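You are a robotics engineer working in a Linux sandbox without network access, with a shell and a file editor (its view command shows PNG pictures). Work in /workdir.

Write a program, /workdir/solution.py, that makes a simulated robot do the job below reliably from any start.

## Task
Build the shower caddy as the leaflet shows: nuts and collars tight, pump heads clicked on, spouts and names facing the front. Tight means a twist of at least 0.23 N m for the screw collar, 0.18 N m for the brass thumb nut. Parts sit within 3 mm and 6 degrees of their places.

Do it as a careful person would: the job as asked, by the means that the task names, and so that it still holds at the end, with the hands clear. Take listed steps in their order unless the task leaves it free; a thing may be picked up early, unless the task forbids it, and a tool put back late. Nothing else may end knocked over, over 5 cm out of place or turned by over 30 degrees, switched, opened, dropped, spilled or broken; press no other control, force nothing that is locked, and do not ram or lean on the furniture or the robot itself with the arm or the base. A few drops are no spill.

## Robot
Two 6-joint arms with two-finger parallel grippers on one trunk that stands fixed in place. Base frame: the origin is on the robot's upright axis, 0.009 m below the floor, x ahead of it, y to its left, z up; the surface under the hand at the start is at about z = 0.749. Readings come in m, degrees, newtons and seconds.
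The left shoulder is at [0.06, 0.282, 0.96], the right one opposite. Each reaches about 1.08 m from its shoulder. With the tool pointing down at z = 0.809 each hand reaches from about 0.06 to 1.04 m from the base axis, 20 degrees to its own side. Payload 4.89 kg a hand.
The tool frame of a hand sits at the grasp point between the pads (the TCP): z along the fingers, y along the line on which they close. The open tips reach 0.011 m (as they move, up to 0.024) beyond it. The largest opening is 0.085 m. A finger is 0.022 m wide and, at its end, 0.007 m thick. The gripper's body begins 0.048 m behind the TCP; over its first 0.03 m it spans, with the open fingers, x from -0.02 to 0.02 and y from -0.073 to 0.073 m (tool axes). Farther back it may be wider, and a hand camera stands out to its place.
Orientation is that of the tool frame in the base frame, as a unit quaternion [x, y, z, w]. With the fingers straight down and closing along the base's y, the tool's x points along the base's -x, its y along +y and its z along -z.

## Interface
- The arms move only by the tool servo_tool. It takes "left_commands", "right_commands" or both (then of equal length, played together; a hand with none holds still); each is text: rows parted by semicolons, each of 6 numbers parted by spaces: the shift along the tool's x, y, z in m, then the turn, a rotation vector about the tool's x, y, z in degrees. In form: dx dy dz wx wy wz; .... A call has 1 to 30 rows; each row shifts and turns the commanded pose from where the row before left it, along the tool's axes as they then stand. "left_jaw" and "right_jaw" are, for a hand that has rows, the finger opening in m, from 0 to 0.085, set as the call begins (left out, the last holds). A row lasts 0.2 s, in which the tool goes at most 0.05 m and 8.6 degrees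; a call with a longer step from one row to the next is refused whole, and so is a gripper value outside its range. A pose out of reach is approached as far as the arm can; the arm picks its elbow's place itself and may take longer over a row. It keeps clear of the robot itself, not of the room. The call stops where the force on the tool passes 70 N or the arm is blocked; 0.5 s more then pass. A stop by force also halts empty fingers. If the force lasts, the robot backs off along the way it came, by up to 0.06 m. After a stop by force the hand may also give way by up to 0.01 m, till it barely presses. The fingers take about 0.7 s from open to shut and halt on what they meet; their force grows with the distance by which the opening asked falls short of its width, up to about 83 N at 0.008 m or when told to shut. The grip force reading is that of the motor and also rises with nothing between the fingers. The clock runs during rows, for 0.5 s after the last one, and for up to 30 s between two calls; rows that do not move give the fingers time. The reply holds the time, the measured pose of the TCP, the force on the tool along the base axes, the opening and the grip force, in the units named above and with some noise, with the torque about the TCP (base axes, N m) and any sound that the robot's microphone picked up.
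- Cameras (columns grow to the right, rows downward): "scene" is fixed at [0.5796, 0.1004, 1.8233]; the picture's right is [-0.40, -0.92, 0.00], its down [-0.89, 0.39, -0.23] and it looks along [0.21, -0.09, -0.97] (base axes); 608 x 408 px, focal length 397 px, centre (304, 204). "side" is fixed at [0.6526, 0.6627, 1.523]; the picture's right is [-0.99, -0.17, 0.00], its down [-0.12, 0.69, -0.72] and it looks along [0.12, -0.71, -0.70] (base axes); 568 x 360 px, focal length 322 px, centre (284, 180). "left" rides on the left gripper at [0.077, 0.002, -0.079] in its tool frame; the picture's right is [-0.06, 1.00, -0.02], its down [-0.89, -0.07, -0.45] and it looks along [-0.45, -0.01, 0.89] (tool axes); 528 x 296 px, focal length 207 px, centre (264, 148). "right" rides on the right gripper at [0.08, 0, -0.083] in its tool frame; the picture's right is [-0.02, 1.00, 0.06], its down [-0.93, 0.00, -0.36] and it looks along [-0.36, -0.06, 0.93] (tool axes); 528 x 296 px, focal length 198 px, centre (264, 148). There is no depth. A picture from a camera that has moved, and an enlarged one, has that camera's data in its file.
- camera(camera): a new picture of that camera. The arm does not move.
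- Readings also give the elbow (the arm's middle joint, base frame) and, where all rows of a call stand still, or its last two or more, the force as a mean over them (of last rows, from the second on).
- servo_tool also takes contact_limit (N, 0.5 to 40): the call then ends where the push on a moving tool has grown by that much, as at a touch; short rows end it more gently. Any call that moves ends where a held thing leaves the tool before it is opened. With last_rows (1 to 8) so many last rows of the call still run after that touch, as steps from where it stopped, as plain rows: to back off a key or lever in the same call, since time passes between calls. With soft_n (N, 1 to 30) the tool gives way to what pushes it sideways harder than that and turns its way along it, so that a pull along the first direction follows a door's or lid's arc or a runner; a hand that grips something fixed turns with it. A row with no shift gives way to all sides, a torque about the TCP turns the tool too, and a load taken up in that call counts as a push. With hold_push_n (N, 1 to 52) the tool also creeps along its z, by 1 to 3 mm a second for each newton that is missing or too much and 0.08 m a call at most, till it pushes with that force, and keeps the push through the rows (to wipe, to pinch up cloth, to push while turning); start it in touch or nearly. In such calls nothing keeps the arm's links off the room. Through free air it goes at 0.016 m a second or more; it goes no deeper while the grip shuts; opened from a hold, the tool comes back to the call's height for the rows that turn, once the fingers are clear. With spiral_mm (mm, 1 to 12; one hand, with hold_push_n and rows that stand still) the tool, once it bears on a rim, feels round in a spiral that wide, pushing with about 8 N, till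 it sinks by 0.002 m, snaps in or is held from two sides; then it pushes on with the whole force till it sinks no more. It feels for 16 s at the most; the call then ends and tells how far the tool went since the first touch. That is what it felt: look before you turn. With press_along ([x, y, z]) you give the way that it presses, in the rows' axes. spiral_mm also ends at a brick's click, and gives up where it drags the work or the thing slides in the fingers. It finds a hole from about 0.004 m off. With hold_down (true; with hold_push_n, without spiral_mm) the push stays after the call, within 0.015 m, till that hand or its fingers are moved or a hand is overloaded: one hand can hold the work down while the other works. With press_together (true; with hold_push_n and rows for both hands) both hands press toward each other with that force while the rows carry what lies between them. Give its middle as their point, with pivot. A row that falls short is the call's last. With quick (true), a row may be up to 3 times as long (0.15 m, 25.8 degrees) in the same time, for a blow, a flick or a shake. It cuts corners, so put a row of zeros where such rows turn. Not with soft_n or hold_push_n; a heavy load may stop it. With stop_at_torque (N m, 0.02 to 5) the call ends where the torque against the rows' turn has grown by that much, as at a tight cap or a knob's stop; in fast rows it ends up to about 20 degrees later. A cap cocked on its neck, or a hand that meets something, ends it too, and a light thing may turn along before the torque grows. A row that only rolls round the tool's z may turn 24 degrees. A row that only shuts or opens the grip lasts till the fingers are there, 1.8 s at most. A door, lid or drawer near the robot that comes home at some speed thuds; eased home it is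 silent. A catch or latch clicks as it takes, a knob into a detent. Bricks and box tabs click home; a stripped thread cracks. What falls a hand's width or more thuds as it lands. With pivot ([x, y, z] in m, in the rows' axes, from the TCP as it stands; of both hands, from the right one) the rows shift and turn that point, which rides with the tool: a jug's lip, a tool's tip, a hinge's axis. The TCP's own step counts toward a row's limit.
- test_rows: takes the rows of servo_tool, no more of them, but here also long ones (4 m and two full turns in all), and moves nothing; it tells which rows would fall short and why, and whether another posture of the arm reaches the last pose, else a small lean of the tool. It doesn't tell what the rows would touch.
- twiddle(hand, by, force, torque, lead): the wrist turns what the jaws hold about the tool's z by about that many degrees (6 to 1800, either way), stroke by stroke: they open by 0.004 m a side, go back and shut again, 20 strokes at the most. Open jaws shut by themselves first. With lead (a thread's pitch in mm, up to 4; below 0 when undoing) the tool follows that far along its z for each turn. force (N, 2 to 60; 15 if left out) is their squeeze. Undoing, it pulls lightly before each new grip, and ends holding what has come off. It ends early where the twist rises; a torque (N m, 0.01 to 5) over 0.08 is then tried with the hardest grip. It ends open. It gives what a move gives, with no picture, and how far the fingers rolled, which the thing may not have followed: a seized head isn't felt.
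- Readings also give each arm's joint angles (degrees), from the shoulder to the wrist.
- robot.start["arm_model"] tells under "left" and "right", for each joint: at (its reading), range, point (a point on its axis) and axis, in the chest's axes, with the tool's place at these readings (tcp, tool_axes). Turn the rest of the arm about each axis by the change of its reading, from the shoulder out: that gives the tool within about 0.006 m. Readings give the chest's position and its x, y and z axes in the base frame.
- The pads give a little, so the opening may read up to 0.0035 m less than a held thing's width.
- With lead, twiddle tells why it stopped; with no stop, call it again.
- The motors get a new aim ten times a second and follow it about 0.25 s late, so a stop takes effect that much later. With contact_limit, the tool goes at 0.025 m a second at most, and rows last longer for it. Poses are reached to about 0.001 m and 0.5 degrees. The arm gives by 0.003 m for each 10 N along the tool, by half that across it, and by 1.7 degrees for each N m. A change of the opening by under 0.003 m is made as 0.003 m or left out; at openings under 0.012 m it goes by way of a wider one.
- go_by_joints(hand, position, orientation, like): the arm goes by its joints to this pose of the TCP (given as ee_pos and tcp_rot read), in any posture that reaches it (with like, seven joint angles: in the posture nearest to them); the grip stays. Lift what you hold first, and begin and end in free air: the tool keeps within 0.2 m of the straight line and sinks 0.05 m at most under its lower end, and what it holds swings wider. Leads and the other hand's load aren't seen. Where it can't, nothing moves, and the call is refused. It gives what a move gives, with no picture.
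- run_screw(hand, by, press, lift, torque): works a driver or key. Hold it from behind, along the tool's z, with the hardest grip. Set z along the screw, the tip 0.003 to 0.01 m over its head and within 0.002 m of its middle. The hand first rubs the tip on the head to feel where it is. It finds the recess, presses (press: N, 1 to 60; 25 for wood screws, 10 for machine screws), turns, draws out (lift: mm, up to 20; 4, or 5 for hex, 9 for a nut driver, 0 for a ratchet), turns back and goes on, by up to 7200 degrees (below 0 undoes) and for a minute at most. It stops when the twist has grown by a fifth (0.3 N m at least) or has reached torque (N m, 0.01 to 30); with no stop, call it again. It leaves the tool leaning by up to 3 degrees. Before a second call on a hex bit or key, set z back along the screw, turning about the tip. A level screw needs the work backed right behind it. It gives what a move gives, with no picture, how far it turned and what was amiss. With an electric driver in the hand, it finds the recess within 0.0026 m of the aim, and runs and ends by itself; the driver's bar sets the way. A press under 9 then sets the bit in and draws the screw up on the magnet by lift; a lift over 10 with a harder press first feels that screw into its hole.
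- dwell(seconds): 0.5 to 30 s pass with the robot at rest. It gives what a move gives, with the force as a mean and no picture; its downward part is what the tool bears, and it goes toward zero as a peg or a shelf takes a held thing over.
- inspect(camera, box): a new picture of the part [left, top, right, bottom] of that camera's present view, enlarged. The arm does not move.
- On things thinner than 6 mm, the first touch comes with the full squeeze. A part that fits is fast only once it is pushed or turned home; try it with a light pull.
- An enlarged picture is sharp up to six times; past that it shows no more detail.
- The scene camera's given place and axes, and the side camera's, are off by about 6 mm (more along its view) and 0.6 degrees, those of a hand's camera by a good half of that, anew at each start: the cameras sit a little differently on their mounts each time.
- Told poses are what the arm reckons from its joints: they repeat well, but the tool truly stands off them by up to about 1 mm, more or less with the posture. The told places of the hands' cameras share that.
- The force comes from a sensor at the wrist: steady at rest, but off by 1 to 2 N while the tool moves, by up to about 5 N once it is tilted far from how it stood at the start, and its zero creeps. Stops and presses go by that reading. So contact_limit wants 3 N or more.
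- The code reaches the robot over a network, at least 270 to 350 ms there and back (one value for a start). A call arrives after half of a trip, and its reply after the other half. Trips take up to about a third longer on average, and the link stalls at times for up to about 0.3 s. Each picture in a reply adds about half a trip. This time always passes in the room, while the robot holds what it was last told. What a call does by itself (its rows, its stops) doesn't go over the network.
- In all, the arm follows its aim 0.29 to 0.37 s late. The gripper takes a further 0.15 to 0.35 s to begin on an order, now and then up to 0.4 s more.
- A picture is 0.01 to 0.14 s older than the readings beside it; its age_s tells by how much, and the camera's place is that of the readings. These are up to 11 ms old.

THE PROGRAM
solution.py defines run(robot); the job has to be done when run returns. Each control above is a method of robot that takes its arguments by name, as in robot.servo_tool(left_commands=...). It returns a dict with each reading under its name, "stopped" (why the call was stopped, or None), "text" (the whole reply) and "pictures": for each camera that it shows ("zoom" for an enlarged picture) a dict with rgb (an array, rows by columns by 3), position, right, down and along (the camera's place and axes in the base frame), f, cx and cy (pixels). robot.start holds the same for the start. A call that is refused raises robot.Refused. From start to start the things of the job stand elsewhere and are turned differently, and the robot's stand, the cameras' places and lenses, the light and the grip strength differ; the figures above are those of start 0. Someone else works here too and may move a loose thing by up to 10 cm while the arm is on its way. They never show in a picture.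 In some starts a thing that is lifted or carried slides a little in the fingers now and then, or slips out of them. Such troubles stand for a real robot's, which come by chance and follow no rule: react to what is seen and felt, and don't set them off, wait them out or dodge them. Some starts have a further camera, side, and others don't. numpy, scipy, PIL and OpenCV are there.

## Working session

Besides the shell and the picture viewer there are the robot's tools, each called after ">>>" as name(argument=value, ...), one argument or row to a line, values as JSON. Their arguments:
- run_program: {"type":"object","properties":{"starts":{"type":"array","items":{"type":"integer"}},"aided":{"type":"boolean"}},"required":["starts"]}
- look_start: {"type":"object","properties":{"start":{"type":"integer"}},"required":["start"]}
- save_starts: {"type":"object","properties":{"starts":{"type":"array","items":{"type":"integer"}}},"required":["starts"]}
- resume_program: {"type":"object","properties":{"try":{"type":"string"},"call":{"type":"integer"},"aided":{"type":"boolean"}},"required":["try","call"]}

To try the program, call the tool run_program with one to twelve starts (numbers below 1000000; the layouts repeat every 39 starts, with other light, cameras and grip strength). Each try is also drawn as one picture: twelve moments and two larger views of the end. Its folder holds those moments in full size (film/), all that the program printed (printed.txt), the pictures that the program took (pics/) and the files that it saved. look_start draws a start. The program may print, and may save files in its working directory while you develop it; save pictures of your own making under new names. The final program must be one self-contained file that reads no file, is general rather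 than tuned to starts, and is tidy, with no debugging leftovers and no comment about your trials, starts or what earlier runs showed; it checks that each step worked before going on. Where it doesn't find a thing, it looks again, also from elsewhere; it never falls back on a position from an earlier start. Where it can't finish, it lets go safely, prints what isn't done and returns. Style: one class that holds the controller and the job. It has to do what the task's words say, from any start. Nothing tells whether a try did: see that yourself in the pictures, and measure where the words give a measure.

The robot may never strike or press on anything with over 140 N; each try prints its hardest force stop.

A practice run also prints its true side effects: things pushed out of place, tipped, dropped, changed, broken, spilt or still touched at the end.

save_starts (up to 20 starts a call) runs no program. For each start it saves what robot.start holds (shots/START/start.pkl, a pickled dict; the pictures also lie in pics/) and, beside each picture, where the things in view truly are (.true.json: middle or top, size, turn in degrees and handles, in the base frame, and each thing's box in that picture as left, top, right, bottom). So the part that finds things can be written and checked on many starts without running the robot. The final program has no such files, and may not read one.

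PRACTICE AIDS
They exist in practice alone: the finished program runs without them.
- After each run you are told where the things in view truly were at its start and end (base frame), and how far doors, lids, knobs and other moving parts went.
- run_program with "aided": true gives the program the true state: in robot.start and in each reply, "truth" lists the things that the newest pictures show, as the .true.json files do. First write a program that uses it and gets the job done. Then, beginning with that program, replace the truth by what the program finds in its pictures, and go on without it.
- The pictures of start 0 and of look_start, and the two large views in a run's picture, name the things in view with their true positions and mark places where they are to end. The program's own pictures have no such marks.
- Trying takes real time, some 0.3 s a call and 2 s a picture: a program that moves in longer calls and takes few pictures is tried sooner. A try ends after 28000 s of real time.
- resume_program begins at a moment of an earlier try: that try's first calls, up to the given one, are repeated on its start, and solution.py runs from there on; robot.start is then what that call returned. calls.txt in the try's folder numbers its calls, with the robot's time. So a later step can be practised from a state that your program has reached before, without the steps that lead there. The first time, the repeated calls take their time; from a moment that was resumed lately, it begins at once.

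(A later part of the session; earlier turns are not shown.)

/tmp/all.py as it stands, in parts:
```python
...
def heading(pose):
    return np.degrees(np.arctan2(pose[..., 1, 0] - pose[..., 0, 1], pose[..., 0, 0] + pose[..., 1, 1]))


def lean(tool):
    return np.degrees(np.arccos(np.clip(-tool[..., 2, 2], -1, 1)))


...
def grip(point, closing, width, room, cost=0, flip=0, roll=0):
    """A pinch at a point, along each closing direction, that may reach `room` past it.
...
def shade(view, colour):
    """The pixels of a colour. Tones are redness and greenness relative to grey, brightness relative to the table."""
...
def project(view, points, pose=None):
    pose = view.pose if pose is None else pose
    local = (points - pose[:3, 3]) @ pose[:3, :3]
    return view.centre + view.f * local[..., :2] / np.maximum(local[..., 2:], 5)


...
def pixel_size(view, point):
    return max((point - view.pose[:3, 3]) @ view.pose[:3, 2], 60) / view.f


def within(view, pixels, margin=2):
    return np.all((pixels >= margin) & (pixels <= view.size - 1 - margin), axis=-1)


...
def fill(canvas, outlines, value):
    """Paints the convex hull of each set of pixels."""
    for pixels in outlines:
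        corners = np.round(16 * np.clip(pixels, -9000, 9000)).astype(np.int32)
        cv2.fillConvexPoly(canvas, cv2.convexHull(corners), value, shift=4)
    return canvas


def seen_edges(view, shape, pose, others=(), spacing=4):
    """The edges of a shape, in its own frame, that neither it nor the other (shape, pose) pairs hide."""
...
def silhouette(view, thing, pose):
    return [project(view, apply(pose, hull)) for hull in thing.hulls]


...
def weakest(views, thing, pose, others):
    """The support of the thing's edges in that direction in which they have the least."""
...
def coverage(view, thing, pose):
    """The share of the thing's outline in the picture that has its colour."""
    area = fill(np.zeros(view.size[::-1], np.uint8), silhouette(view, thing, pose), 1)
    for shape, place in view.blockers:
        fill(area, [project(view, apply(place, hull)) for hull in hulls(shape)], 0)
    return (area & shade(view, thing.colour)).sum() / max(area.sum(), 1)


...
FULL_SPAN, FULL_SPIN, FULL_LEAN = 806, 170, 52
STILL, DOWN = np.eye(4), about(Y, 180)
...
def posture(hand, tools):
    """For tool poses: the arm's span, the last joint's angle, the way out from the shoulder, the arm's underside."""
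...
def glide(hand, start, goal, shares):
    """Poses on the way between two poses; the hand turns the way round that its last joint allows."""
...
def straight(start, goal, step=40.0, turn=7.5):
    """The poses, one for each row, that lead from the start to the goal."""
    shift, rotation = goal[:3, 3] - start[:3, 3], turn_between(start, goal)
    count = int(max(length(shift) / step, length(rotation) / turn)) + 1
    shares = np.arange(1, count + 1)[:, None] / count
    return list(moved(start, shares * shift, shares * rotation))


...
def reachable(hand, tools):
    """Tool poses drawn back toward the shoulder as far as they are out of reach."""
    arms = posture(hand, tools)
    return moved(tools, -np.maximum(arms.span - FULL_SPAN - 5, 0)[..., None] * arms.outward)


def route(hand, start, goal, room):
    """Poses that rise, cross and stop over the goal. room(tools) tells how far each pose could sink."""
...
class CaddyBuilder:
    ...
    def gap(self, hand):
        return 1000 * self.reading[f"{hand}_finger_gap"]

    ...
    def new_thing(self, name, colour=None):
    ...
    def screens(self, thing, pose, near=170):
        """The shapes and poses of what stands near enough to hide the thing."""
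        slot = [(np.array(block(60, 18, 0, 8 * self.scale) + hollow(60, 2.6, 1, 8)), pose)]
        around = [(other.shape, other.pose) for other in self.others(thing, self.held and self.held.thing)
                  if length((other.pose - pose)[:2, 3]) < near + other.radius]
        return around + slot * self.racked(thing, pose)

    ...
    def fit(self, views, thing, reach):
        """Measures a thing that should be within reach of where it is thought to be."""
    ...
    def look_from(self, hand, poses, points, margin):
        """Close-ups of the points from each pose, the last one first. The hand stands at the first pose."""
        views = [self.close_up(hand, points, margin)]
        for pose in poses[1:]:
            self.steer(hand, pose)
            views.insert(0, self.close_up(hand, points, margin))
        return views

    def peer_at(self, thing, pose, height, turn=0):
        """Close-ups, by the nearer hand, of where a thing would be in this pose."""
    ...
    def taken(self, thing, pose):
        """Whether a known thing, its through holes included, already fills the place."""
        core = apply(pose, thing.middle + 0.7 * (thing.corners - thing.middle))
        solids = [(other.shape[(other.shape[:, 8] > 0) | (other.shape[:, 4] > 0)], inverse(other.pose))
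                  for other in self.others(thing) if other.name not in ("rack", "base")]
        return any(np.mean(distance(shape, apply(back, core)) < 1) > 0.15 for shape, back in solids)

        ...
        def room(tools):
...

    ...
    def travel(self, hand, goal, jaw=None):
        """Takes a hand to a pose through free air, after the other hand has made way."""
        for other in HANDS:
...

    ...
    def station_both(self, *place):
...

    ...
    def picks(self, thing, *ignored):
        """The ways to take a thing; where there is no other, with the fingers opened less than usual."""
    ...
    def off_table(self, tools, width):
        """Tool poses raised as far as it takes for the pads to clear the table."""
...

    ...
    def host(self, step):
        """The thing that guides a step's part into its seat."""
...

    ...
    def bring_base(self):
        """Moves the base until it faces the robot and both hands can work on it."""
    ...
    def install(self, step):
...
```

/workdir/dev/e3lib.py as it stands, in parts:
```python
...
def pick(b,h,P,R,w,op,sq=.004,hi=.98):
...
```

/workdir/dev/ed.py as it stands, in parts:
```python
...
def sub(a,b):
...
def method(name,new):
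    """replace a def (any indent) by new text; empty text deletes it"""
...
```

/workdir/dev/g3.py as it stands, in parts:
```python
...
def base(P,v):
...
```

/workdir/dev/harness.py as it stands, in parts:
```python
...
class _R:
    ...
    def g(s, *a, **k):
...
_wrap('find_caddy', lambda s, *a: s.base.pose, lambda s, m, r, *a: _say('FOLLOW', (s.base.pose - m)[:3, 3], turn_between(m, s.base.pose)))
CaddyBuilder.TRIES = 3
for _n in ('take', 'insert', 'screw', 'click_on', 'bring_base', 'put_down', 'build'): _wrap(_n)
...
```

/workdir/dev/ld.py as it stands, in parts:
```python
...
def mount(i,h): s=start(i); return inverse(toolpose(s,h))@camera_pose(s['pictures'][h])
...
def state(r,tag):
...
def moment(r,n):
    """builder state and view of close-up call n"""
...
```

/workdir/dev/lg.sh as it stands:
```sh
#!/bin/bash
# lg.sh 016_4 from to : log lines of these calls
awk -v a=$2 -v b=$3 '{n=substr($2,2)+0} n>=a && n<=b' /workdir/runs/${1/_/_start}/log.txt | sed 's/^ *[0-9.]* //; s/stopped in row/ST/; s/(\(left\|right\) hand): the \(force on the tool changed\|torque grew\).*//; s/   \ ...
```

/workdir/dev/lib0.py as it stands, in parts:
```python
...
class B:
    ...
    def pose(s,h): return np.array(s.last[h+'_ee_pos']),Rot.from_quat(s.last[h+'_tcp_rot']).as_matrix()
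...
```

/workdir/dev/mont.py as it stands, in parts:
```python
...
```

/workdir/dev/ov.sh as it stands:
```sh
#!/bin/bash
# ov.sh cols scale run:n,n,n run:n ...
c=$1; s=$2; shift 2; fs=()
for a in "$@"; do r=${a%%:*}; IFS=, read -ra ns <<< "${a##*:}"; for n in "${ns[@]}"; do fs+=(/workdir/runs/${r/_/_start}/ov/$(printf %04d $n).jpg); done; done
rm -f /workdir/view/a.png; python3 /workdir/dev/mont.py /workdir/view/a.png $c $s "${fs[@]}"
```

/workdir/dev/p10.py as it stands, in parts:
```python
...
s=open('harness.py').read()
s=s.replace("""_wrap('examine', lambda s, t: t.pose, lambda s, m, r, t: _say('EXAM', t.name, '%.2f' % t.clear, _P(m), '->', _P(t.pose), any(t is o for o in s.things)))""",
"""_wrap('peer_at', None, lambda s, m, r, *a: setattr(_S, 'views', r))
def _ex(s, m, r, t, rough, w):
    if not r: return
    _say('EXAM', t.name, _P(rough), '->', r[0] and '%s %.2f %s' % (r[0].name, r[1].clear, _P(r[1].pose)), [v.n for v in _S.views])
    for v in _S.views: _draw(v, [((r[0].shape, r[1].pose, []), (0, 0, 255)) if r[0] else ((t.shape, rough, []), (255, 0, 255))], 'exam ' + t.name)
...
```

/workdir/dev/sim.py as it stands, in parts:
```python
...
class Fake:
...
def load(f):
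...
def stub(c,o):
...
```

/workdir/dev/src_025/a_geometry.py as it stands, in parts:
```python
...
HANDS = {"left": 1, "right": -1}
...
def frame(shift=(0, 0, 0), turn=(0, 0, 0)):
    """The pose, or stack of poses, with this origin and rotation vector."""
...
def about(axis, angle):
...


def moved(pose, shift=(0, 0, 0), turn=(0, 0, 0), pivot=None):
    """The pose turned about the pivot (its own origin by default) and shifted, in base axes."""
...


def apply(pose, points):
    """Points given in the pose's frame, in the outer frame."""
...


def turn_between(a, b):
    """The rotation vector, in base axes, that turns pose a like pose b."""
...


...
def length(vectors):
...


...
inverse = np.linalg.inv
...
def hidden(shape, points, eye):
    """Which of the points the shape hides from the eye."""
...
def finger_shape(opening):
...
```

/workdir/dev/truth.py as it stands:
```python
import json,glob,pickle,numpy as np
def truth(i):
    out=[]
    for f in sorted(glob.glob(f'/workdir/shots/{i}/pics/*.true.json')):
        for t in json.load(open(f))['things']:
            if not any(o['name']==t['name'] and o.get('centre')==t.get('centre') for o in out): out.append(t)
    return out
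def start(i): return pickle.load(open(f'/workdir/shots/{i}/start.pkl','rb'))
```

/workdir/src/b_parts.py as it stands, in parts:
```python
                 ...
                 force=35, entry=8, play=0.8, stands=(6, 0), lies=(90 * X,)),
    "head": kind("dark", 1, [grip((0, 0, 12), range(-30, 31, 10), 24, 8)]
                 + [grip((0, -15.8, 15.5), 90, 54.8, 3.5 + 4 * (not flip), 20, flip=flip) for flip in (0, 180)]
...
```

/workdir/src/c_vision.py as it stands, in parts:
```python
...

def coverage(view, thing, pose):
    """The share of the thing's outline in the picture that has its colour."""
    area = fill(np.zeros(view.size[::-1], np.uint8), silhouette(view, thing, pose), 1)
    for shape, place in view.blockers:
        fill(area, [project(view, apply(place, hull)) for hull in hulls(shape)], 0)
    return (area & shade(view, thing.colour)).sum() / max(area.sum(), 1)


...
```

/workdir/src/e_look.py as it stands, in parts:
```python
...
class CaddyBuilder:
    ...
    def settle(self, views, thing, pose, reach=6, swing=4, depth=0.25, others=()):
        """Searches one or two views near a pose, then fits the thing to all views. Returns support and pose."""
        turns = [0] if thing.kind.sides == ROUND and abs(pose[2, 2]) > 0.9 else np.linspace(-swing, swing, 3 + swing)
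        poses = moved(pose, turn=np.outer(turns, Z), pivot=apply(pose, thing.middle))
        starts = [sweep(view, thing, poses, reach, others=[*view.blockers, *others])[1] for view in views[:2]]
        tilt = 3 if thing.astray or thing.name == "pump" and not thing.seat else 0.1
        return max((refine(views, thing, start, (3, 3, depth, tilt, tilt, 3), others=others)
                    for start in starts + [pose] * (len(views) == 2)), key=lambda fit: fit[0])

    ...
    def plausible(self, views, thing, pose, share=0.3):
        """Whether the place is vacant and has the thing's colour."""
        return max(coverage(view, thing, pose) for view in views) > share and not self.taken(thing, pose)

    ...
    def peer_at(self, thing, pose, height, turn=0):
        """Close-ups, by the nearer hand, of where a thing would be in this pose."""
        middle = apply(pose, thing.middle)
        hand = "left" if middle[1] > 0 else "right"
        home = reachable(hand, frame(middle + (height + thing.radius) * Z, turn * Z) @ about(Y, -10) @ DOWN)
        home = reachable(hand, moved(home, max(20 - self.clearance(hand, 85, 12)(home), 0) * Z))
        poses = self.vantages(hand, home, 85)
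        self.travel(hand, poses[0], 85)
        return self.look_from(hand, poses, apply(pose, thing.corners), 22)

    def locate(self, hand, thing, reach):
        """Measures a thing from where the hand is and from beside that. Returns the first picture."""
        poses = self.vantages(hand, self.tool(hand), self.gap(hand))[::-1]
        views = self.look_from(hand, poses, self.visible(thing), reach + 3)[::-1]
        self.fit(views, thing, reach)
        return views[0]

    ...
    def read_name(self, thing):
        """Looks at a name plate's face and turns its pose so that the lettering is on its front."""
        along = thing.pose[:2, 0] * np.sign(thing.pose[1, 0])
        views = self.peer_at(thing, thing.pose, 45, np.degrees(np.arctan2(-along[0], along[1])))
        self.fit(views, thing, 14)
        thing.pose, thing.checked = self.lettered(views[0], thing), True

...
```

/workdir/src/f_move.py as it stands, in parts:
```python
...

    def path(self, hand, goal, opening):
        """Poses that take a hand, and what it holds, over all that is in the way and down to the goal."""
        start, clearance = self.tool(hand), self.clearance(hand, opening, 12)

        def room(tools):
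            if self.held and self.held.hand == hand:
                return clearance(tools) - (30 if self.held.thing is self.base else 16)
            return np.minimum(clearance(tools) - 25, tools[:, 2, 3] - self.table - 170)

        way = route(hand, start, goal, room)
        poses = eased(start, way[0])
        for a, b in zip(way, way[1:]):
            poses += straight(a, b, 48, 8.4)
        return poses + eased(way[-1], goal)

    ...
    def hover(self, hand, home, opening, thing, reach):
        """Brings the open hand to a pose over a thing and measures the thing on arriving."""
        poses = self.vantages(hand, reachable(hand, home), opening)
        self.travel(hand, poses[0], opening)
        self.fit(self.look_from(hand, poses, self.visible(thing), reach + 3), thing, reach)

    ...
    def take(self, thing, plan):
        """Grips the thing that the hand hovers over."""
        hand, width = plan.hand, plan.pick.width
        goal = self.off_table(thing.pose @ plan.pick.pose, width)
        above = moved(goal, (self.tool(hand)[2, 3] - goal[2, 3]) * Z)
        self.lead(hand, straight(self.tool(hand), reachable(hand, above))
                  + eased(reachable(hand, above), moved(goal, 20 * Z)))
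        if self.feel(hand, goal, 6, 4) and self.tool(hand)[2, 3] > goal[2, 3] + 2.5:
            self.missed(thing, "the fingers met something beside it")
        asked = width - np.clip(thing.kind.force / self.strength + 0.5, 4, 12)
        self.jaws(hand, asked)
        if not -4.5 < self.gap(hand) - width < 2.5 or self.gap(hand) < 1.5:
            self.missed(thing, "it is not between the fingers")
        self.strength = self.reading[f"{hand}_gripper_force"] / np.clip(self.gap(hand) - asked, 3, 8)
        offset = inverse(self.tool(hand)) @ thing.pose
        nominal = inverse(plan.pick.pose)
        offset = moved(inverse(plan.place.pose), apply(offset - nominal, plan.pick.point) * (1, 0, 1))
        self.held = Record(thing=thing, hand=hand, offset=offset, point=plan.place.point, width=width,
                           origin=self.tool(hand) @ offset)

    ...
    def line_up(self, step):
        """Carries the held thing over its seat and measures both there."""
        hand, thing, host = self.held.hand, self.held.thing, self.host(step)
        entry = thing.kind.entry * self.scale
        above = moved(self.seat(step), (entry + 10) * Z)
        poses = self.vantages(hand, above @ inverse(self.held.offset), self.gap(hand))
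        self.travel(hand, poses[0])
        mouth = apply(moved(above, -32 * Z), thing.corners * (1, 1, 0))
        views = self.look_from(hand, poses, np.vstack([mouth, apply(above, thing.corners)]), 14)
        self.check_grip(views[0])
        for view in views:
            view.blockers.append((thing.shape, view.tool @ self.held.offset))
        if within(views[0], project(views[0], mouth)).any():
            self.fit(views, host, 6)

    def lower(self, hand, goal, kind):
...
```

View /workdir/view/a.png

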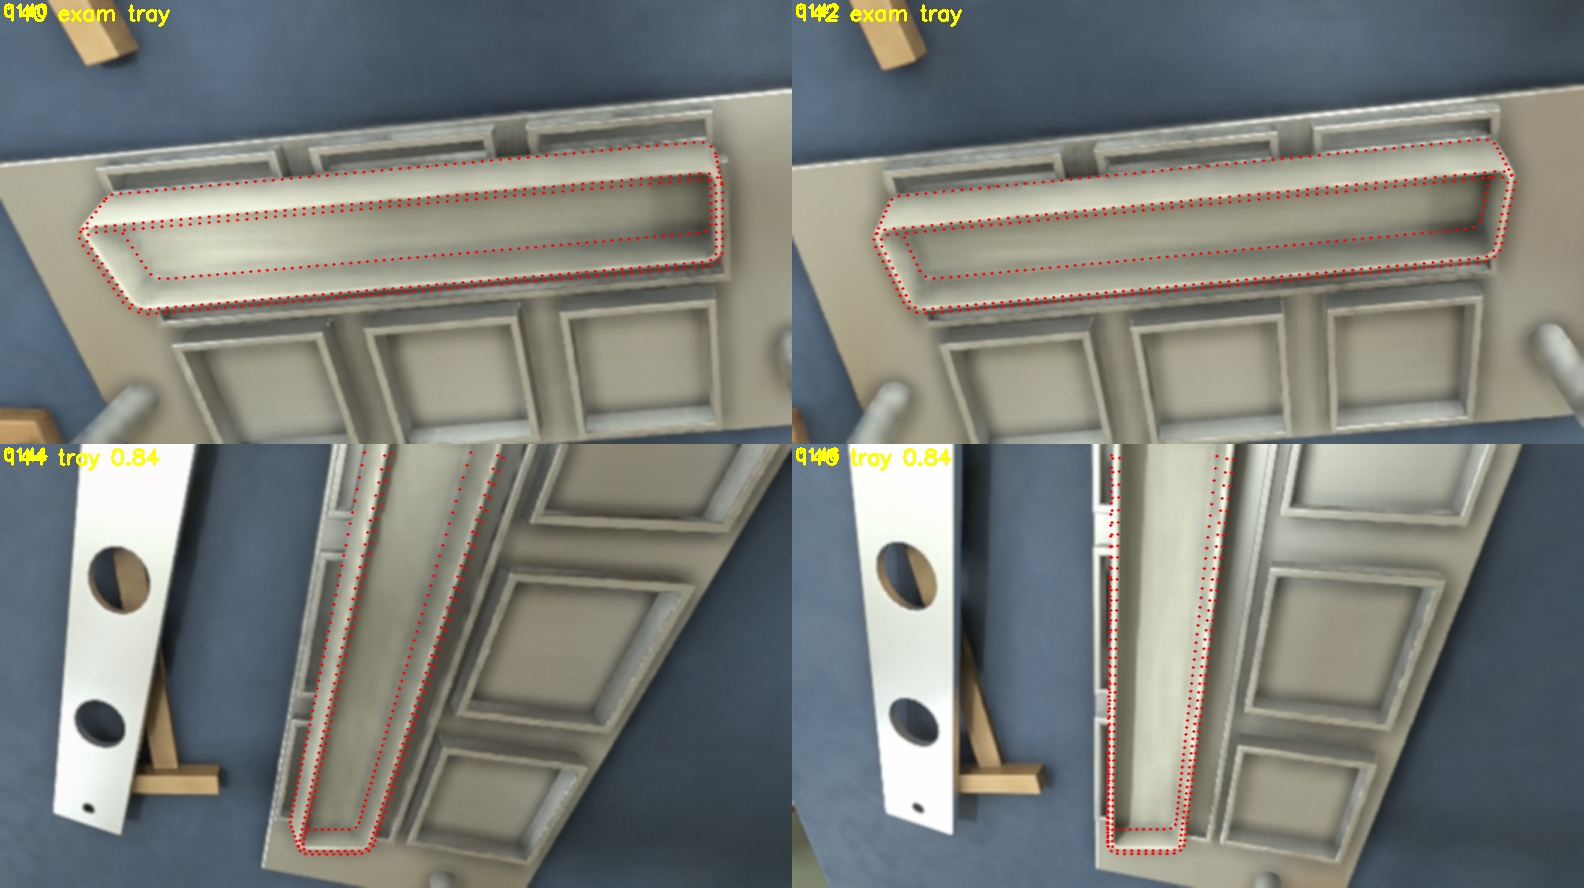

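```bash
cd /workdir/dev && python3 sum.py 025 | cut -c1-900 | head -40; grep -v '   \. ' ../runs/025_start49/log.txt | cut -c1-170 | sed -n '/STEP head/,/STEP name/p' | grep -v feel
```

```text
18 | pre:l0, tra:l0 [#56 the tray has slipped out of the fingers], tra:l0 [#104 the tray has slipped out of the fingers], tra:l-15 [#149 the tray was not gripped: it is not between the fingers] | 267.9 #152 END real 318 cpu 70
24 | pre:, tra:r0 [#40 the tray has slipped out of the fingers], tra:r0, bot:l-20, bot:l-35, bot:l-45, pla:l-40 [#164 the base is not where it should be], pla:l-40 [#215 the base is not where it should be], pla:l-40 [#266 the base is not where it should be] | 453.6 #275 END real 508 cpu 75
29 | pre:r-5, tra:r0, bot:l-5, bot:l-20, bot:l-40, pla:l-20, nut:l0 ~l0/300x8, nut:r-10 p4 ~r-10/150x15, pum:r-25, pum:r-20, pum:r-20, col:l-5 ~l0/300x3, col:l-15 ~l-20/150x6, col:r-10 ~r0/300x3, hea:l-10, hea:l-15, hea:r-10, nam:r-5l-15, nam:r0r-20 p1+1, nam:r-5l-20 | 1501.8 #654 END real 1785 cpu 140
36 | pre:l-10, tra:l0, bot:l-25, bot:l-15, bot:l-20, pla:r-25, nut:l-10 [#147 the nut was not gripped: it is not between the fingers], nut:l-10 ~l-20/160x17, nut:r0 ~r0/300x10, pum:l-35, pum:r-25, pum:r-15, col:l-15 ~l-20/150x6, col:l-15 ~l-25/140x6, col:l-20 ~r0/300x3, hea:l-15, hea:l-15, hea:r-15, nam:l-20, nam:r5l-30 p1+1, nam:r-20 | 1575.8 #705 END real 1929 cpu 97
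47 | pre:, tra:r-5, bot:l-50, bot:l-50r-20, bot:l-50, pla:r-20, nut:r-45 ~r-40/60x38, nut:l-40 ~r0/300x8, pum:r-35, pum:r-20, pum:r-10, col:r-30 ~r-30/90x10, col:r-30 ~r-20/140x7, col:r-5 ~r0/300x3, hea:r-35, hea:r-20, hea:r-15, nam:r30, nam:r-15, nam:r-15 | 1508.7 #656 END real 1902 cpu 101
48 | pre:, tra: [#44 no hand can get at the tray], tra: [#78 no tray is to be seen], tra: [#114 no tray is to be seen] | 224.9 #117 END real 367 cpu 118
49 | pre:r0, tra:r0, bot:l-15, bot:l-20, bot:r-25, pla:r0, nut:r-10 ~l0/300x9, nut:r0 ~r0/300x9, pum:r-10, pum:r-5, pum:r0, col:l-15 ~r0/300x3, col:r-15 ~r0/300x3, col:r0 ~r0/300x4, hea:r-5, hea:r0, hea:r0, nam:r-15, nam:r-20, nam:r0r-20 p1+1 | 1334.3 #639 END real 1668 cpu 97
69 | pre:, tra:r0, bot:l-40, bot:l-45, bot:l-50 [#109 the bottle has slipped out of the fingers], bot: [#145 no bottle is to be seen], bot: [#183 no bottle is to be seen] | 382.5 #186 END real 475 cpu 125
1055.1 #482 == STEP head None [-70.  28. 162.] real 1304 cpu 83
1055.1 #482 HOVER head dark [722.8 185.8 730.9] h-95.0 t0.0 right tilt -5 closing 210 210 at [ 0.   0.  11.2] cost 4
1063.4 #486 fit head dark 0.86 [723.4 185.4 731.8] h-94.6 t0.0 moved [ 0.6 -0.5  0.9] [ 0.  -0.   0.5] [486, 484]
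1076.6 #493 grip head 0.71 foot [-0.1 -0.   0. ] [-0.1 -0.3 -0.8]
1076.6 #493 fit pump light 0.74 [848.3 -38.4 756.5] h-99.4 t0.0 moved [0.4 0.3 1.7] [0.  0.  0.1] [493, 491]
1080.4 #495 SEEK True [ 0.2 -0.2  2.3] [-0.3  0.1 -0.1]
1098.4 #508 fit head dark 0.79 [848.2 -38.6 878.2] h-98.4 t0.0 moved [-0.1 -0.5 -0.1] [ 0.  -0.   1.4] [506, 508]
1098.4 #508 == STEP head None [  0.  28. 162.] real 1380 cpu 84
1098.4 #508 HOVER head dark [734.6 102.5 731. ] h-86.8 t0.0 right tilt 0 closing 200 200 at [ 0.   0.  11.2] cost 0
1105.4 #512 fit head dark 0.88 [735.2 102.4 731.6] h-86.3 t0.1 moved [ 0.6 -0.3  0.6] [ 0.  -0.   0.5] [512, 510]
1118.5 #519 grip head 0.73 foot [ 0.4 -0.  -0. ] [ 0.  -0.3  0. ]
1118.5 #519 fit pump light 0.71 [ 836.8 -103.   757.2] h-99.9 t0.1 moved [-0.6  0.1  0.2] [0.  0.  0.1] [519, 517]
1122.1 #521 SEEK True [-0.2 -0.   0.8] [-0.4 -0.1 -0.1]
1138.7 #533 fit head dark 0.50 [ 836.1 -103.5  878.2] h-95.6 t0.0 moved [-0.8 -1.4 -0.7] [0.  0.  4.1] [531, 533]
1138.7 #533 == STEP head None [ 70.  28. 162.] real 1451 cpu 86
1138.7 #533 HOVER head dark [712.6  35.9 730.8] h-83.8 t0.0 right tilt 0 closing 200 200 at [ 0.   0.  11.2] cost 0
1145.6 #537 fit head dark 0.88 [712.9  35.4 732.1] h-83.2 t0.0 moved [ 0.3 -0.6  1.4] [ 0.  -0.   0.5] [537, 535]
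1158.2 #544 grip head 0.72 foot [-0.2  0.   0. ] [-0.   0.   0.3]
1158.2 #544 fit pump light 0.71 [ 825.5 -167.8  756.7] h-99.7 t0.1 moved [-0.4 -0.8  0.8] [-0.   0.   0.1] [544, 542]
1161.8 #546 SEEK True [-0.1  0.4  0.7] [ 0.   0.  -0.4]
1173.8 #555 fit head dark 0.80 [ 825.5 -167.7  878.1] h-99.7 t0.0 moved [-0.   0.2 -0.4] [ 0.  -0.   0.1] [553, 555]
1173.8 #555 == STEP name green [-70.  -58.1   6. ] real 1505 cpu 87
```

```bash
cd /workdir/dev && ./lg.sh 025_49 494 504 130 | grep -v SEEK; ./lg.sh 025_49 514 530 130 | grep -v -E "SEEK|fit"; ./lg.sh 025_49 546 552 130; for f in ../runs/0{18,19,21,25}*/log.txt; do echo -n "$(basename $(dirname $f)): "; grep -v '   \. ' $f | grep -A1 SEEK | grep "fit head" | sed 's/.*dark \(....\).*\] \[.* \(\S*\) *\] \[.*/\1:\2/' | tr '\n' ' '; echo; done | grep ': .'; ./ov.sh 2 1 025_49:531,533
```

```text
#494 r 1 [846.4 -38.7 919.5] F [1.5 0.5 -0.9] T -0.06 0.2 0.03 gap 22.1 52 e40 s-2
#495 r 4 conta=4 [847.1 -39. 915.2] F [1. 0.9 0.9] T -0.09 0.12 0.03 gap 22.1 51 e40 s-2 ST 4 
#495 feel True [0.2 -0.1 3.3]
#496 r 3 [847.6 -38.8 912.4] F [0.2 0.4 10.3] T -0.08 0.16 0.02 gap 22.1 52 e40 s-2
#497 r 3 [847. -39.1 908.2] F [1.1 1.1 19.2] T -0.11 0.1 0.01 gap 22.1 52 e41 s-2
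#498 r 3 [847.5 -38.9 906.1] F [-0.7 0.3 29. ] T -0.08 0.07 0.01 gap 22.1 52 e42 s-2
#499 r 3 [848.4 -38.9 903.1] F [-1. -0.4 40.1] T -0.17 0.17 0.02 gap 22.1 51 e42 s-2
#500 r 2 [847.2 -38.6 896.1] F [2.7 1. 37.3] T -0.12 0.11 0.02 gap 22.1 50 e43 s-2 heard: snap
#501 r 2 [846.8 -39.3 898.7] F [2.1 1.9 18.2] T -0.06 0.0 0.01 gap 22.1 48 e42 s-2
#502 r 1 [846.5 -39.1 900.4] F [2.4 1.2 8.9] T -0.05 0.07 0.01 gap 22.1 48 e42 s-2
#503 r 1 [846.1 -39.4 901.5] F [1.9 1.2 4. ] T -0.06 0.01 0.02 gap 22.1 47 e42 s-2
#504 r 1 right=0.0311 [845.8 -39.4 902.3] F [1. 0.7 -1. ] T -0.09 0.12 0.01 gap 31.3 0 e42 s-2
#514 r 6 conta=6 [735.5 102.7 759.5] F [0.6 0.4 0. ] T -0.06 0.08 0.01 gap 36.4 0 e48 s5
#514 feel False [0.3 0.3 -0.1]
#515 r 1 right=0.0127 [735. 101.7 759.8] F [0.9 0.8 0. ] T -0.08 0.12 0.03 gap 22.1 49 e49 s5
#516 r 16 [847.5 -161.8 926.8] F [1. 0.6 -0.5] T -0.07 0.14 0.02 gap 22.1 48 e48 s-1
#518 r 4 [837. -103.2 927.1] F [0.6 0.4 -0.7] T -0.05 0.07 0.02 gap 22.1 48 e44 s3
#519 grip head 0.73 foot [0.4 -0. -0. ] [0. -0.3 0. ]
#520 r 1 [837.1 -103.2 920. ] F [0.6 0.7 -0.8] T -0.1 0.07 0.03 gap 22.1 48 e44 s2
#521 r 4 conta=4 [836.5 -102.9 914.1] F [1.2 0.7 2.8] T -0.13 0.1 0.03 gap 22.1 48 e45 s3
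#521 feel False [-0.3 0.2 1.8]
#522 r 3 [837.2 -102.3 910.4] F [0.9 0. 11.3] T -0.13 0.13 0.02 gap 22.1 48 e45 s3
#523 r 3 [836.6 -103.1 906.7] F [0.8 0.3 20.8] T -0.06 0.09 0.02 gap 22.1 48 e46 s3
#524 r 3 [837.1 -102.9 902.5] F [1. 0.4 28.2] T -0.09 0.15 0.0 gap 22.1 49 e46 s3
#525 r 3 [836.5 -102.9 893.5] F [1.6 0.7 29.1] T -0.08 0.08 0.01 gap 22.1 49 e48 s3 heard: snap
#526 r 2 [836.1 -102.4 896. ] F [2.1 0.5 14.5] T -0.1 0.03 0.01 gap 22.1 50 e47 s3
#527 r 1 [836. -103.1 897.2] F [1.6 0.7 8.3] T -0.03 -0.04 0.0 gap 22.1 50 e47 s3
#528 r 1 [835.6 -103.1 897.9] F [1.6 0.7 5.7] T -0.03 -0.02 0.01 gap 22.1 50 e47 s3
#529 r 1 right=0.0311 [835.4 -103.2 898.6] F [0.4 0.1 -0.8] T -0.01 0.05 0.02 gap 30.9 0 e47 s3
#530 r 3 [834.7 -102.5 934.5] F [0.7 1.2 -0.7] T -0.16 0.1 0.01 gap 30.9 0 e44 s3
#546 r 4 conta=4 [825.7 -167.5 913.7] F [0.8 0.1 2.7] T -0.08 0.06 0.03 gap 22.1 50 e56 s-2
#546 feel False [-0. 0.4 1.7]
#546 SEEK True [-0.1 0.4 0.7] [0. 0. -0.4]
#547 r 3 [826.7 -167.5 909.2] F [-0.5 0.4 10.4] T -0.13 0.09 0.04 gap 22.1 50 e56 s-2
#548 r 3 [825.8 -167.6 903.3] F [0.4 -0.3 17.1] T -0.08 0.06 0.02 gap 22.1 52 e57 s-1 heard: snap
#549 r 1 [825.5 -167.5 904.6] F [1.6 0.9 9.2] T -0.11 0.03 0.02 gap 22.1 52 e57 s-2
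#550 r 1 [825.4 -167.6 905.5] F [1.3 0.7 5.2] T -0.09 0.09 0.01 gap 22.1 51 e56 s-2
#551 r 1 right=0.0311 [825.5 -167.4 906.4] F [0.9 0.5 -0.4] T -0.07 0.12 0.01 gap 31.3 0 e56 s-2
#552 r 3 [824.3 -167.5 942.5] F [0.4 0.6 -0.5] T -0.07 0.04 0.01 gap 31.3 0 e54 s-2
018_start1: 0.64:-0.6 
018_start4: 0.68:-0.6 
018_start5: 0.71:0.5 
019_start11: 0.73:0.1 0.68:-0.1 0.77:-0.1 
019_start12: 0.73:0.1 0.73:0.9 0.76:-0.3 
019_start13: 0.71:-0.3 0.71:-0.2 0.82:0.5 
019_start14: 0.70:-1.7 0.58:-0.6 0.81:-0.3 
021_start21: 0.75:-0.3 0.74:0.1 0.79:-0.5 
021_start23: 0.57: 0.69:-0.2 0.63:0.5 
021_start33: 0.82:0.6 0.81:-0.3 0.82:-0.1 
025_start29: 0.67:0.2 0.67:-0.1 0.77:0.1 
025_start36: 0.66:-1.1 0.76:0. 0.66:1.4 
025_start47: 0.72:0.7 0.77:0.1 0.52:0.9 
025_start49: 0.79:1.4 0.50:4.1 0.80:0.1 
```

View /workdir/view/a.png

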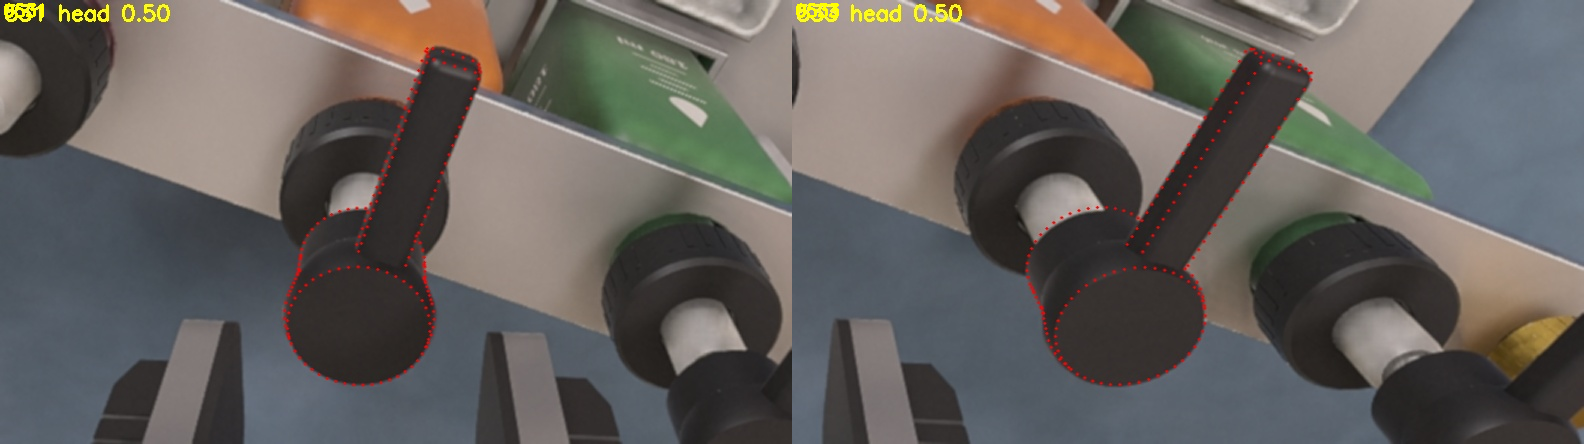

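```bash
cd /workdir/dev && cat > t3.py <<'EOF'
import re,glob,collections
R=collections.defaultdict(list)
for f in sorted(glob.glob('/workdir/runs/0[12]*/log.txt')):
    if f.split('/')[3]<'018': continue
    L=open(f).read()
    for m in re.finditer(r'HOVER head[^\n]*tilt (\S+) closing (\d+) (\d+)((?:(?!HOVER).)*?)grip head \S+ foot \[.*?\] \[(.*?)\]((?:(?!HOVER).)*?)snap(?:(?!HOVER).)*?fit head dark (\S+)[^\n]*moved \[.*?\] \[(.*?)\]',L,re.S):
        c=(int(m[3])+90)%180-90; g=re.findall(r'gap (\S+) (\d+)',m[6])[0]; s=float(re.search(r's=(\S+)',L)[1])
        R[c].append('%s/%s(t%s w%.1f)'%(m[5].split()[2],m[8].split()[2],m[1],float(g[0])/s))
for c in sorted(R): print(c,*R[c])
EOF
python3 t3.py
```

```text
-90 0.6]/-0.2(t-40 w57.1) 0.1]/0.6(t-40 w37.7)
-30 -0.1/0.5(t-10 w23.3) -0./-0.1(t-20 w23.7) 1.1/-0.5(t-15 w23.6) 2.1/-0.1(t-15 w23.6)
-20 0.2/-0.6(t-20 w23.7) 0.7/-0.2(t-5 w23.8) -0.4/0.1(t0 w23.7) -0.2/-1.(t-40 w23.3) -0.8/0.6(t0 w23.8)
-10 0.3/0.9(t-10 w23.3) 1.2/-0.6(t-25 w22.8) 0.2/-0.1(t-10 w23.2) 0.2/-0.1(t-20 w23.3) -0.8/0.2(t-10 w23.2) 0.7/0.(t-15 w23.3)
0 0.6/0.1(t-15 w23.7) -0.1/0.5(t-5 w23.8) -0.2/2.5(t-15 w23.6)
10 -0.4/0.1(t-15 w23.3) -0.2/-1.7(t-25 w23.2) -0.5/-1.1(t-15 w23.3)
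20 0.3/-0.6(t-10 w24.0) 0.7/-0.3(t-5 w23.8) 0.3/-0.3(t0 w23.8) -0.5/0.5(t-20 w23.7) 0./4.1(t0 w23.6) 0.3/0.1(t0 w23.6)
30 -1.4/-0.1(t-25 w23.7) -0.1]/-0.3(t0 w38.0) -1.1/-0.2(t-25 w23.3) -0.2/-0.3(t0 w23.2) -4.2/5.9(t-20 w23.9) -0.6/0.1(t-10 w23.6) -0.4/1.4(t-15 w23.7) -0.9/0.7(t-35 w23.6) -2.2/0.1(t-20 w23.6) -0.8/1.4(t-5 w23.6)
```

```bash
cd /workdir/dev
grep -n "def hidden" -A16 ../src/a_geometry.py; grep -n "vantages\|coverage(\|route(" ../src/*.py; cat > p17.py <<'EOF'
from ed import *
sub('grip((0, 0, 12), range(-30, 31, 10), 24, 8)','grip((0, 0, 12), 11.25 * np.arange(-3, 4, 2), 24, 8)')
sub('''        hand, width = plan.hand, plan.pick.width
        goal = self.off_table(thing.pose @ plan.pick.pose, width)
''','''        hand, width, doubt = plan.hand, plan.pick.width, 2 * thing.astray
        goal = self.off_table(moved(thing.pose, -doubt * Z) @ plan.pick.pose, width)
''')
sub('> goal[2, 3] + 2.5:','> goal[2, 3] + doubt + 2.5:')
method('coverage','''def coverage(view, thing, pose, others):
    """The share of what a view shows of a thing that has its colour."""
    area = fill(np.zeros(view.size[::-1], np.uint8), silhouette(view, thing, pose), 1)
    pixels = np.argwhere(area)[::area.sum() // 600 + 1, ::-1]
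    depth = min(pixel_size(view, corner) for corner in apply(pose, (thing.corners[::7] + thing.middle) / 2))
    points = depth * np.c_[pixels - view.centre, np.full(len(pixels), view.f)]
    shown = np.ones(len(pixels), bool)
    for shape, place in [*view.blockers, *others]:
        back = inverse(place) @ view.pose
        shown &= ~hidden(shape, apply(back, points), back[:3, 3])
    return shade(view, thing.colour)[tuple(pixels[shown].T[::-1])].sum() / max(shown.sum(), 0.4 * len(shown), 1)''')
sub('''        return max(coverage(view, thing, pose) for view in views) > share and not self.taken(thing, pose)''',
'''        coloured = any(coverage(view, thing, pose, self.screens(thing, pose)) > share for view in views)
        return coloured and not self.taken(thing, pose)''')
method('vantages','''    def outlook(self, hand, tool, opening, thing, pose):
        """The length of the edges of a thing in a pose that a hand's camera would see from a tool pose."""
        size = np.array(self.lens[hand]["rgb"].shape[1::-1])
        view = Record(pose=tool @ self.mount[hand], f=self.lens[hand]["f"], centre=size / 2, size=size)
        others = self.screens(thing, pose) + [(finger_shape(opening), tool)]
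        others += [(self.held.thing.shape, tool @ self.held.offset)] if self.held else []
        spacing = thing.radius / 25 / pixel_size(view, apply(pose, Z * thing.corners[:, 2].max() / 2))
        return len(seen_edges(view, thing.shape, pose, others, spacing)) * thing.radius / 25

    def vantages(self, hand, home, opening, thing, pose):
        """Poses from which to look at a thing: the home pose last, after one beside it, or two if it shows little."""
        clearance, shares, choices = self.clearance(hand, opening, 8), np.linspace(0.15, 1, 12), []
        for shift in (60, -60, 40, -40, 100, -100):
            way = moved(home, np.outer(shift * shares, home[:3, 1]))
            rise = max(np.max((4 - clearance(way)) / shares), 0)
            tool = moved(way[-1], rise * Z)
            arm = posture(hand, tool)
            if rise < 50 and arm.span < FULL_SPAN + 6 and abs(arm.spin) < FULL_SPIN + 2:
                choices.append(Record(tool=tool, side=shift > 0, seen=self.outlook(hand, tool, opening, thing, pose),
                                      cost=rise + 0.7 * abs(abs(shift) - 60) + 0.01 * arm.span))
        at_home = self.outlook(hand, home, opening, thing, pose)
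        most = max(1, at_home, *(choice.seen for choice in choices))
        choices.sort(key=lambda choice: choice.cost + 150 * max(0.6 - choice.seen / most, 0))
        second = [choice for choice in choices if choice.side != choices[0].side and choice.seen > 3 * at_home]
        return [choice.tool for choice in second[:1] + choices[:1]] + [home]''')
sub('self.vantages(hand, reachable(hand, home), opening)','self.vantages(hand, reachable(hand, home), opening, thing, thing.pose)')
sub('self.vantages(hand, self.tool(hand), self.gap(hand))[::-1]','self.vantages(hand, self.tool(hand), self.gap(hand), thing, thing.pose)[::-1]')
sub('self.vantages(hand, above @ inverse(self.held.offset), self.gap(hand))','self.vantages(hand, above @ inverse(self.held.offset), self.gap(hand), host, host.pose)')
sub('''        if within(views[0], project(views[0], mouth)).any():
            self.fit(views, host, 6)
''','''        views = [view for view in views
                 if len(seen_edges(view, host.shape, host.pose, view.blockers + self.screens(host, host.pose))) > 60]
        if views:
            self.fit(views, host, 6)
''')
sub('for start in starts + [pose] * (len(views) == 2)','for start in starts + [pose] * (len(views) > 1)')
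method('peer_at','''    def peer_at(self, thing, pose, height, turns=(0, -60, 60)):
        """Close-ups of where a thing would be in this pose, from where least of it is hidden."""
        middle, choices = apply(pose, thing.middle), []
        for hand in HANDS:
            clearance = self.clearance(hand, 85, 12)
            for turn, (tilt, rise) in itertools.product(turns, ((10, 0), (35, 0), (25, 90))):
                aim = frame(middle, turn * Z) @ about(Y, 10 - tilt) @ frame((height + rise + thing.radius) * Z)
                home = reachable(hand, aim @ about(Y, -10) @ DOWN)
                home = reachable(hand, moved(home, max(20 - clearance(home), 0) * Z))
                effort = length((home - aim)[:3, 3]) + rise + tilt + abs(turn) / 2 - np.sign(middle[1]) * HANDS[hand]
                if clearance(home) > 10 and abs(posture(hand, home).spin) < FULL_SPIN - 10:
                    choices.append((self.outlook(hand, home, 85, thing, pose) / (150 + effort), hand, home))
        if not choices:
            raise RuntimeError(f"no hand can look at the {thing.name}")
        _, hand, home = max(choices, key=lambda choice: choice[0])
        poses = self.vantages(hand, home, 85, thing, pose)
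        self.travel(hand, poses[0], 85)
        return self.look_from(hand, poses, apply(pose, thing.corners), 22)''')
sub('self.peer_at(thing, thing.pose, 45, np.degrees(np.arctan2(-along[0], along[1])))','self.peer_at(thing, thing.pose, 45, [np.degrees(np.arctan2(-along[0], along[1]))])')
method('route','''def route(hand, start, goal, room, via=()):
    """Poses that rise, cross by way of some points and stop over the goal. room(tools): how far each could sink."""
    corners = np.array([start[:3, 3], *via, goal[:3, 3]])
    marks = np.cumsum([0, *length(np.diff(corners[:, :2], axis=0)) + 0.01])
    count = max(len(straight(start, goal)), int(marks[-1] / 40) + 1) + 1
    while length(turn_between(*np.swapaxes([glide(hand, start, goal, np.array([i, i + 1]) / count)
                                            for i in (0, count // 2, count - 1)], 0, 1))).max() > 7.5:
        count += 2
    shares = np.linspace(0, 1, 6 * count + 1)
    dense = glide(hand, start, goal, shares)
    dense[:, :2, 3] = np.transpose([np.interp(shares * marks[-1], marks, corners[:, i]) for i in (0, 1)])
    for _ in range(3):
        least = dense[:, 2, 3] - room(dense)
        least[[0, -1]] = np.maximum(least[[0, -1]], (start[2, 3], goal[2, 3]))
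        least = ndimage.maximum_filter1d(least, 13)
        dense[:, 2, 3] = np.minimum(np.maximum.accumulate(least), np.maximum.accumulate(least[::-1])[::-1])
        if posture(hand, dense).span.max() < FULL_SPAN + 7:
            break
        dense = reachable(hand, dense)
    return dense[::6]''')
sub('''        way = route(hand, start, goal, room)
''','''        way = min((route(hand, start, goal, room, via) for via in self.detours(start, goal)),
                  key=lambda way: way[:, 2, 3].max() + 0.3 * length(np.diff(way[:, :2, 3], axis=0)).sum())
''')
sub('''    def path(self, hand, goal, opening):
        """Poses that take a hand, and what it holds, over all that is in the way and down to the goal."""
''','''    def detours(self, start, goal):
        """Points to go by way of: none, or for a part, which is best carried low, some in front of the caddy."""
        if not self.held or self.held.thing is self.base:
            return [()]
        start, front = start[:3, 3], -self.base.pose[:3, 1]
        gate = goal[:3, 3] + 80 * front
        abreast = start + max((gate - start) @ front, 0) * front
        return [(), (gate,), *((abreast + share * (gate - abreast), gate) for share in (0, 0.3, 0.6))]

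    def path(self, hand, goal, opening):
        """Poses that take a hand, and what it holds, past all that is in the way and down to the goal."""
''')
EOF
python3 p17.py; sed -i 's/CaddyBuilder.TRIES = 3/CaddyBuilder.TRIES = 4/' harness.py; ./mk.sh; cat rv.py; ls looks | tr '\n' ' '
```

```text
174:def hidden(shape, points, eye):
175-    """Which of the points the shape hides from the eye."""
176-    rays = unit(eye - points)
177-    x, y, a, b, z0, z1, r0, r1, _ = shape.T
178-    r = np.maximum(r0, r1)
179-    box = np.array([np.min([x - a - r, y - b - r, z0], axis=1), np.max([x + a + r, y + b + r, z1], axis=1)])
180-    crossing = (box[:, None] - points) / np.where(abs(rays) < 1e-9, 1e-9, rays)
181-    gone = np.maximum(crossing.min(0).max(1), 0.6)
182-    end = np.minimum(crossing.max(0).min(1), length(eye - points) - 30)
183-    blocked = np.zeros(len(points), bool)
184-    for _ in range(40):
185-        live = np.flatnonzero(~blocked & (gone < end))
186-        if not len(live):
187-            break
188-        gap = distance(shape, points[live] + gone[live, None] * rays[live])
189-        blocked[live] = gap < -0.12
190-        gone[live] += np.maximum(gap, 0) + 0.4 + 0.02 * gone[live]
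../src/c_vision.py:252:def coverage(view, thing, pose):
../src/d_plan.py:157:def route(hand, start, goal, room):
../src/e_look.py:222:        return max(coverage(view, thing, pose) for view in views) > share and not self.taken(thing, pose)
../src/e_look.py:320:        poses = self.vantages(hand, home, 85)
../src/e_look.py:326:        poses = self.vantages(hand, self.tool(hand), self.gap(hand))[::-1]
../src/f_move.py:48:    def vantages(self, hand, home, opening):
../src/f_move.py:69:        way = route(hand, start, goal, room)
../src/f_move.py:164:        poses = self.vantages(hand, reachable(hand, home), opening)
../src/f_move.py:252:        poses = self.vantages(hand, above @ inverse(self.held.offset), self.gap(hand))
# offline reviews: rv.py run:n ...
from ld import *
import multiprocessing as mp
def go(a):
    r,n=a.split(':'); c,V=review_views(r,int(n)); out=[a]; t0=time.process_time(); c.survey=lambda:V
    if 'F' in os.environ: c.things=[t for t in c.things if not t.astray]
    def ex(t,rough,w):
        cl=refine([c.unexplained(v,t.colour) for v in V],t,rough,(1,)*6,others=c.screens(t,rough))[0]
        out.append('\n   %s %s z%s %.2f t%.0f'%(t.name,apply(rough,t.middle),rough[:3,2],cl,time.process_time()-t0))
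        return (t,Record(pose=rough)) if cl>.5 else (None,None)
    c.examine=ex; c.review(); return ' '.join(out)+' missing %s cpu %.0f'%([t.name for g in c.missing() for t in g],time.process_time()-t0)
if __name__=='__main__':
    for r in mp.Pool(2).imap(go,sys.argv[1:]): print(r,flush=True)
c1.pkl c10.pkl c11.pkl c12.pkl c13.pkl c14.pkl c15.pkl c16.pkl c17.pkl c19.pkl c2.pkl c21.pkl c23.pkl c25.pkl c3.pkl c30.pkl c33.pkl c4.pkl c5.pkl c6.pkl c7.pkl c8.pkl c9.pkl 
```

```bash
cd /workdir/dev && for i in 48 47 49 69 18 24 29 36; do cp /tmp/c$i.pkl looks/; done; cat > t1.py <<'EOF'
from sim import *
import ld
def go(f):
    c=load(f); R=c.robot=Fake(c); o=R.out; c.station_both(*c.PARK); stub(c,o); pa=c.path; va=c.vantages; t0=time.process_time()
    c.close_up=lambda h,*a:Record(blockers=[],tool=c.tool(h),pose=c.tool(h)@c.mount[h],f=200,centre=np.array([264,148]),size=np.array([528,296]))
    def path(h,g,op):
        w=np.array(pa(h,g,op))
        if c.held:
            L=length(np.diff(w[:,:2,3],axis=0)).sum()-length((g-c.tool(h))[:2,3])
            if L>8 or c.held.thing.name=='bottle': o.append('{+%.0f ^%.0f}'%(L,(w@c.held.offset)[:,2,3].max()-c.table))
        return list(w)
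    def van(h,home,op,t,p):
        r=va(h,home,op,t,p); s=[round((x-home)[:3,3]@home[:3,1]) for x in r[:-1]]
        if len(s)!=1 or abs(s[0])!=60: o.append('<%s %s %s>'%(t.name,s,[round(c.outlook(h,x,op,t,p)) for x in r]))
        return r
    c.path=path; c.vantages=van; c.bring_base()
    for s in iter(c.next_step,None):
        try: c.install(s)
        except (RuntimeError,ValueError) as e: o.append('!!'+str(e)[:40]); s.done=True
    return f+' cpu%.0f '%(time.process_time()-t0)+' '.join(x for x in o if x[0] in '{<![' or x[:3] in('bot','pla'))
for r in mp.Pool(2).imap(go,['looks/c%d.pkl'%i for i in (24,69,14,47,23,49)]): print(r)
c=state('025_69',143); c.robot=Fake(c); stub(c,[]); t=c.new_thing('bottle','pink'); t.astray=True; P=frame((1042.5,-4.9,754.7),-15.4*Z)@about(X,90); t0=time.time()
for v in c.peer_at(t,P,60): print(v.tool[:3,3],lean(v.tool),heading(v.tool@DOWN),c.outlook('left',v.tool,85,t,P))
print(time.time()-t0); t.pose=P; print(len(c.picks(t)))
V=[moment('025_69',n)[1] for n in (145,143)]; print([coverage(v,t,P,c.screens(t,P)) for v in V],weakest(V,t,P,c.screens(t,P)),[c.outlook('left',v.tool,85,t,P) for v in V])
EOF
python3 t1.py
```

```text
looks/c24.pkl cpu15 bot:l-20(11) {+55 ^41} bot:l-35(20) <base [-40] [1844, 2112]> {+79 ^41} bot:l-45(29) {+120 ^43} pla:l-40(28) <base [-100, 40] [218, 339, 0]> {+57 ^81} <base [-40] [2676, 2240]>
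looks/c69.pkl cpu14 bot:l-40(20) {+0 ^41} bot:l-45(23) {+48 ^42} bot:l-50(34) <base [] [482]> {+114 ^41} pla:r-20(13) <base [-40] [1517, 1273]> {+18 ^180} {+145 ^31}
looks/c14.pkl cpu16 bot:l-20(11) {+80 ^41} bot:l-25(13) {+69 ^41} bot:l-25(15) <base [] [1616]> {+38 ^40} pla:r-35(26) <base [-40] [602, 615]>
looks/c47.pkl cpu33 bot:l-50(35) {+0 ^42} bot:l-50(33) {+0 ^36} bot:r-20(11) {+3 ^42} bot:l-50(35) <base [] [455]> {+47 ^44} pla:r-20(13) <base [-40] [1586, 1305]> {+19 ^187} {+93 ^58} {+101 ^52}
looks/c23.pkl cpu11 bot:l-45(23) {+0 ^154} bot:l-50(33) {+87 ^43} bot:r-45(36) <base [] [884]> {+112 ^45} pla:r45(39)
looks/c49.pkl cpu18 bot:l-10(7) {+100 ^39} bot:l-20(11) {+62 ^39} bot:r-25(13) <base [] [2711]> {+175 ^39} pla:r0(3)
[941.96 -85.24 896.45] 9.999999744102734 6.529132900046376e-07 538.1392491269227
[ 941.96 -185.24  896.45] 9.999999744102734 6.529132900046376e-07 281.39896045990025
0.20170235633850098
0
[np.float64(0.888047138047138), np.float64(0.7928286852589641)] 0.5094042241934548 [np.float64(541.0402693378495), np.float64(130.5459094917063)]
```

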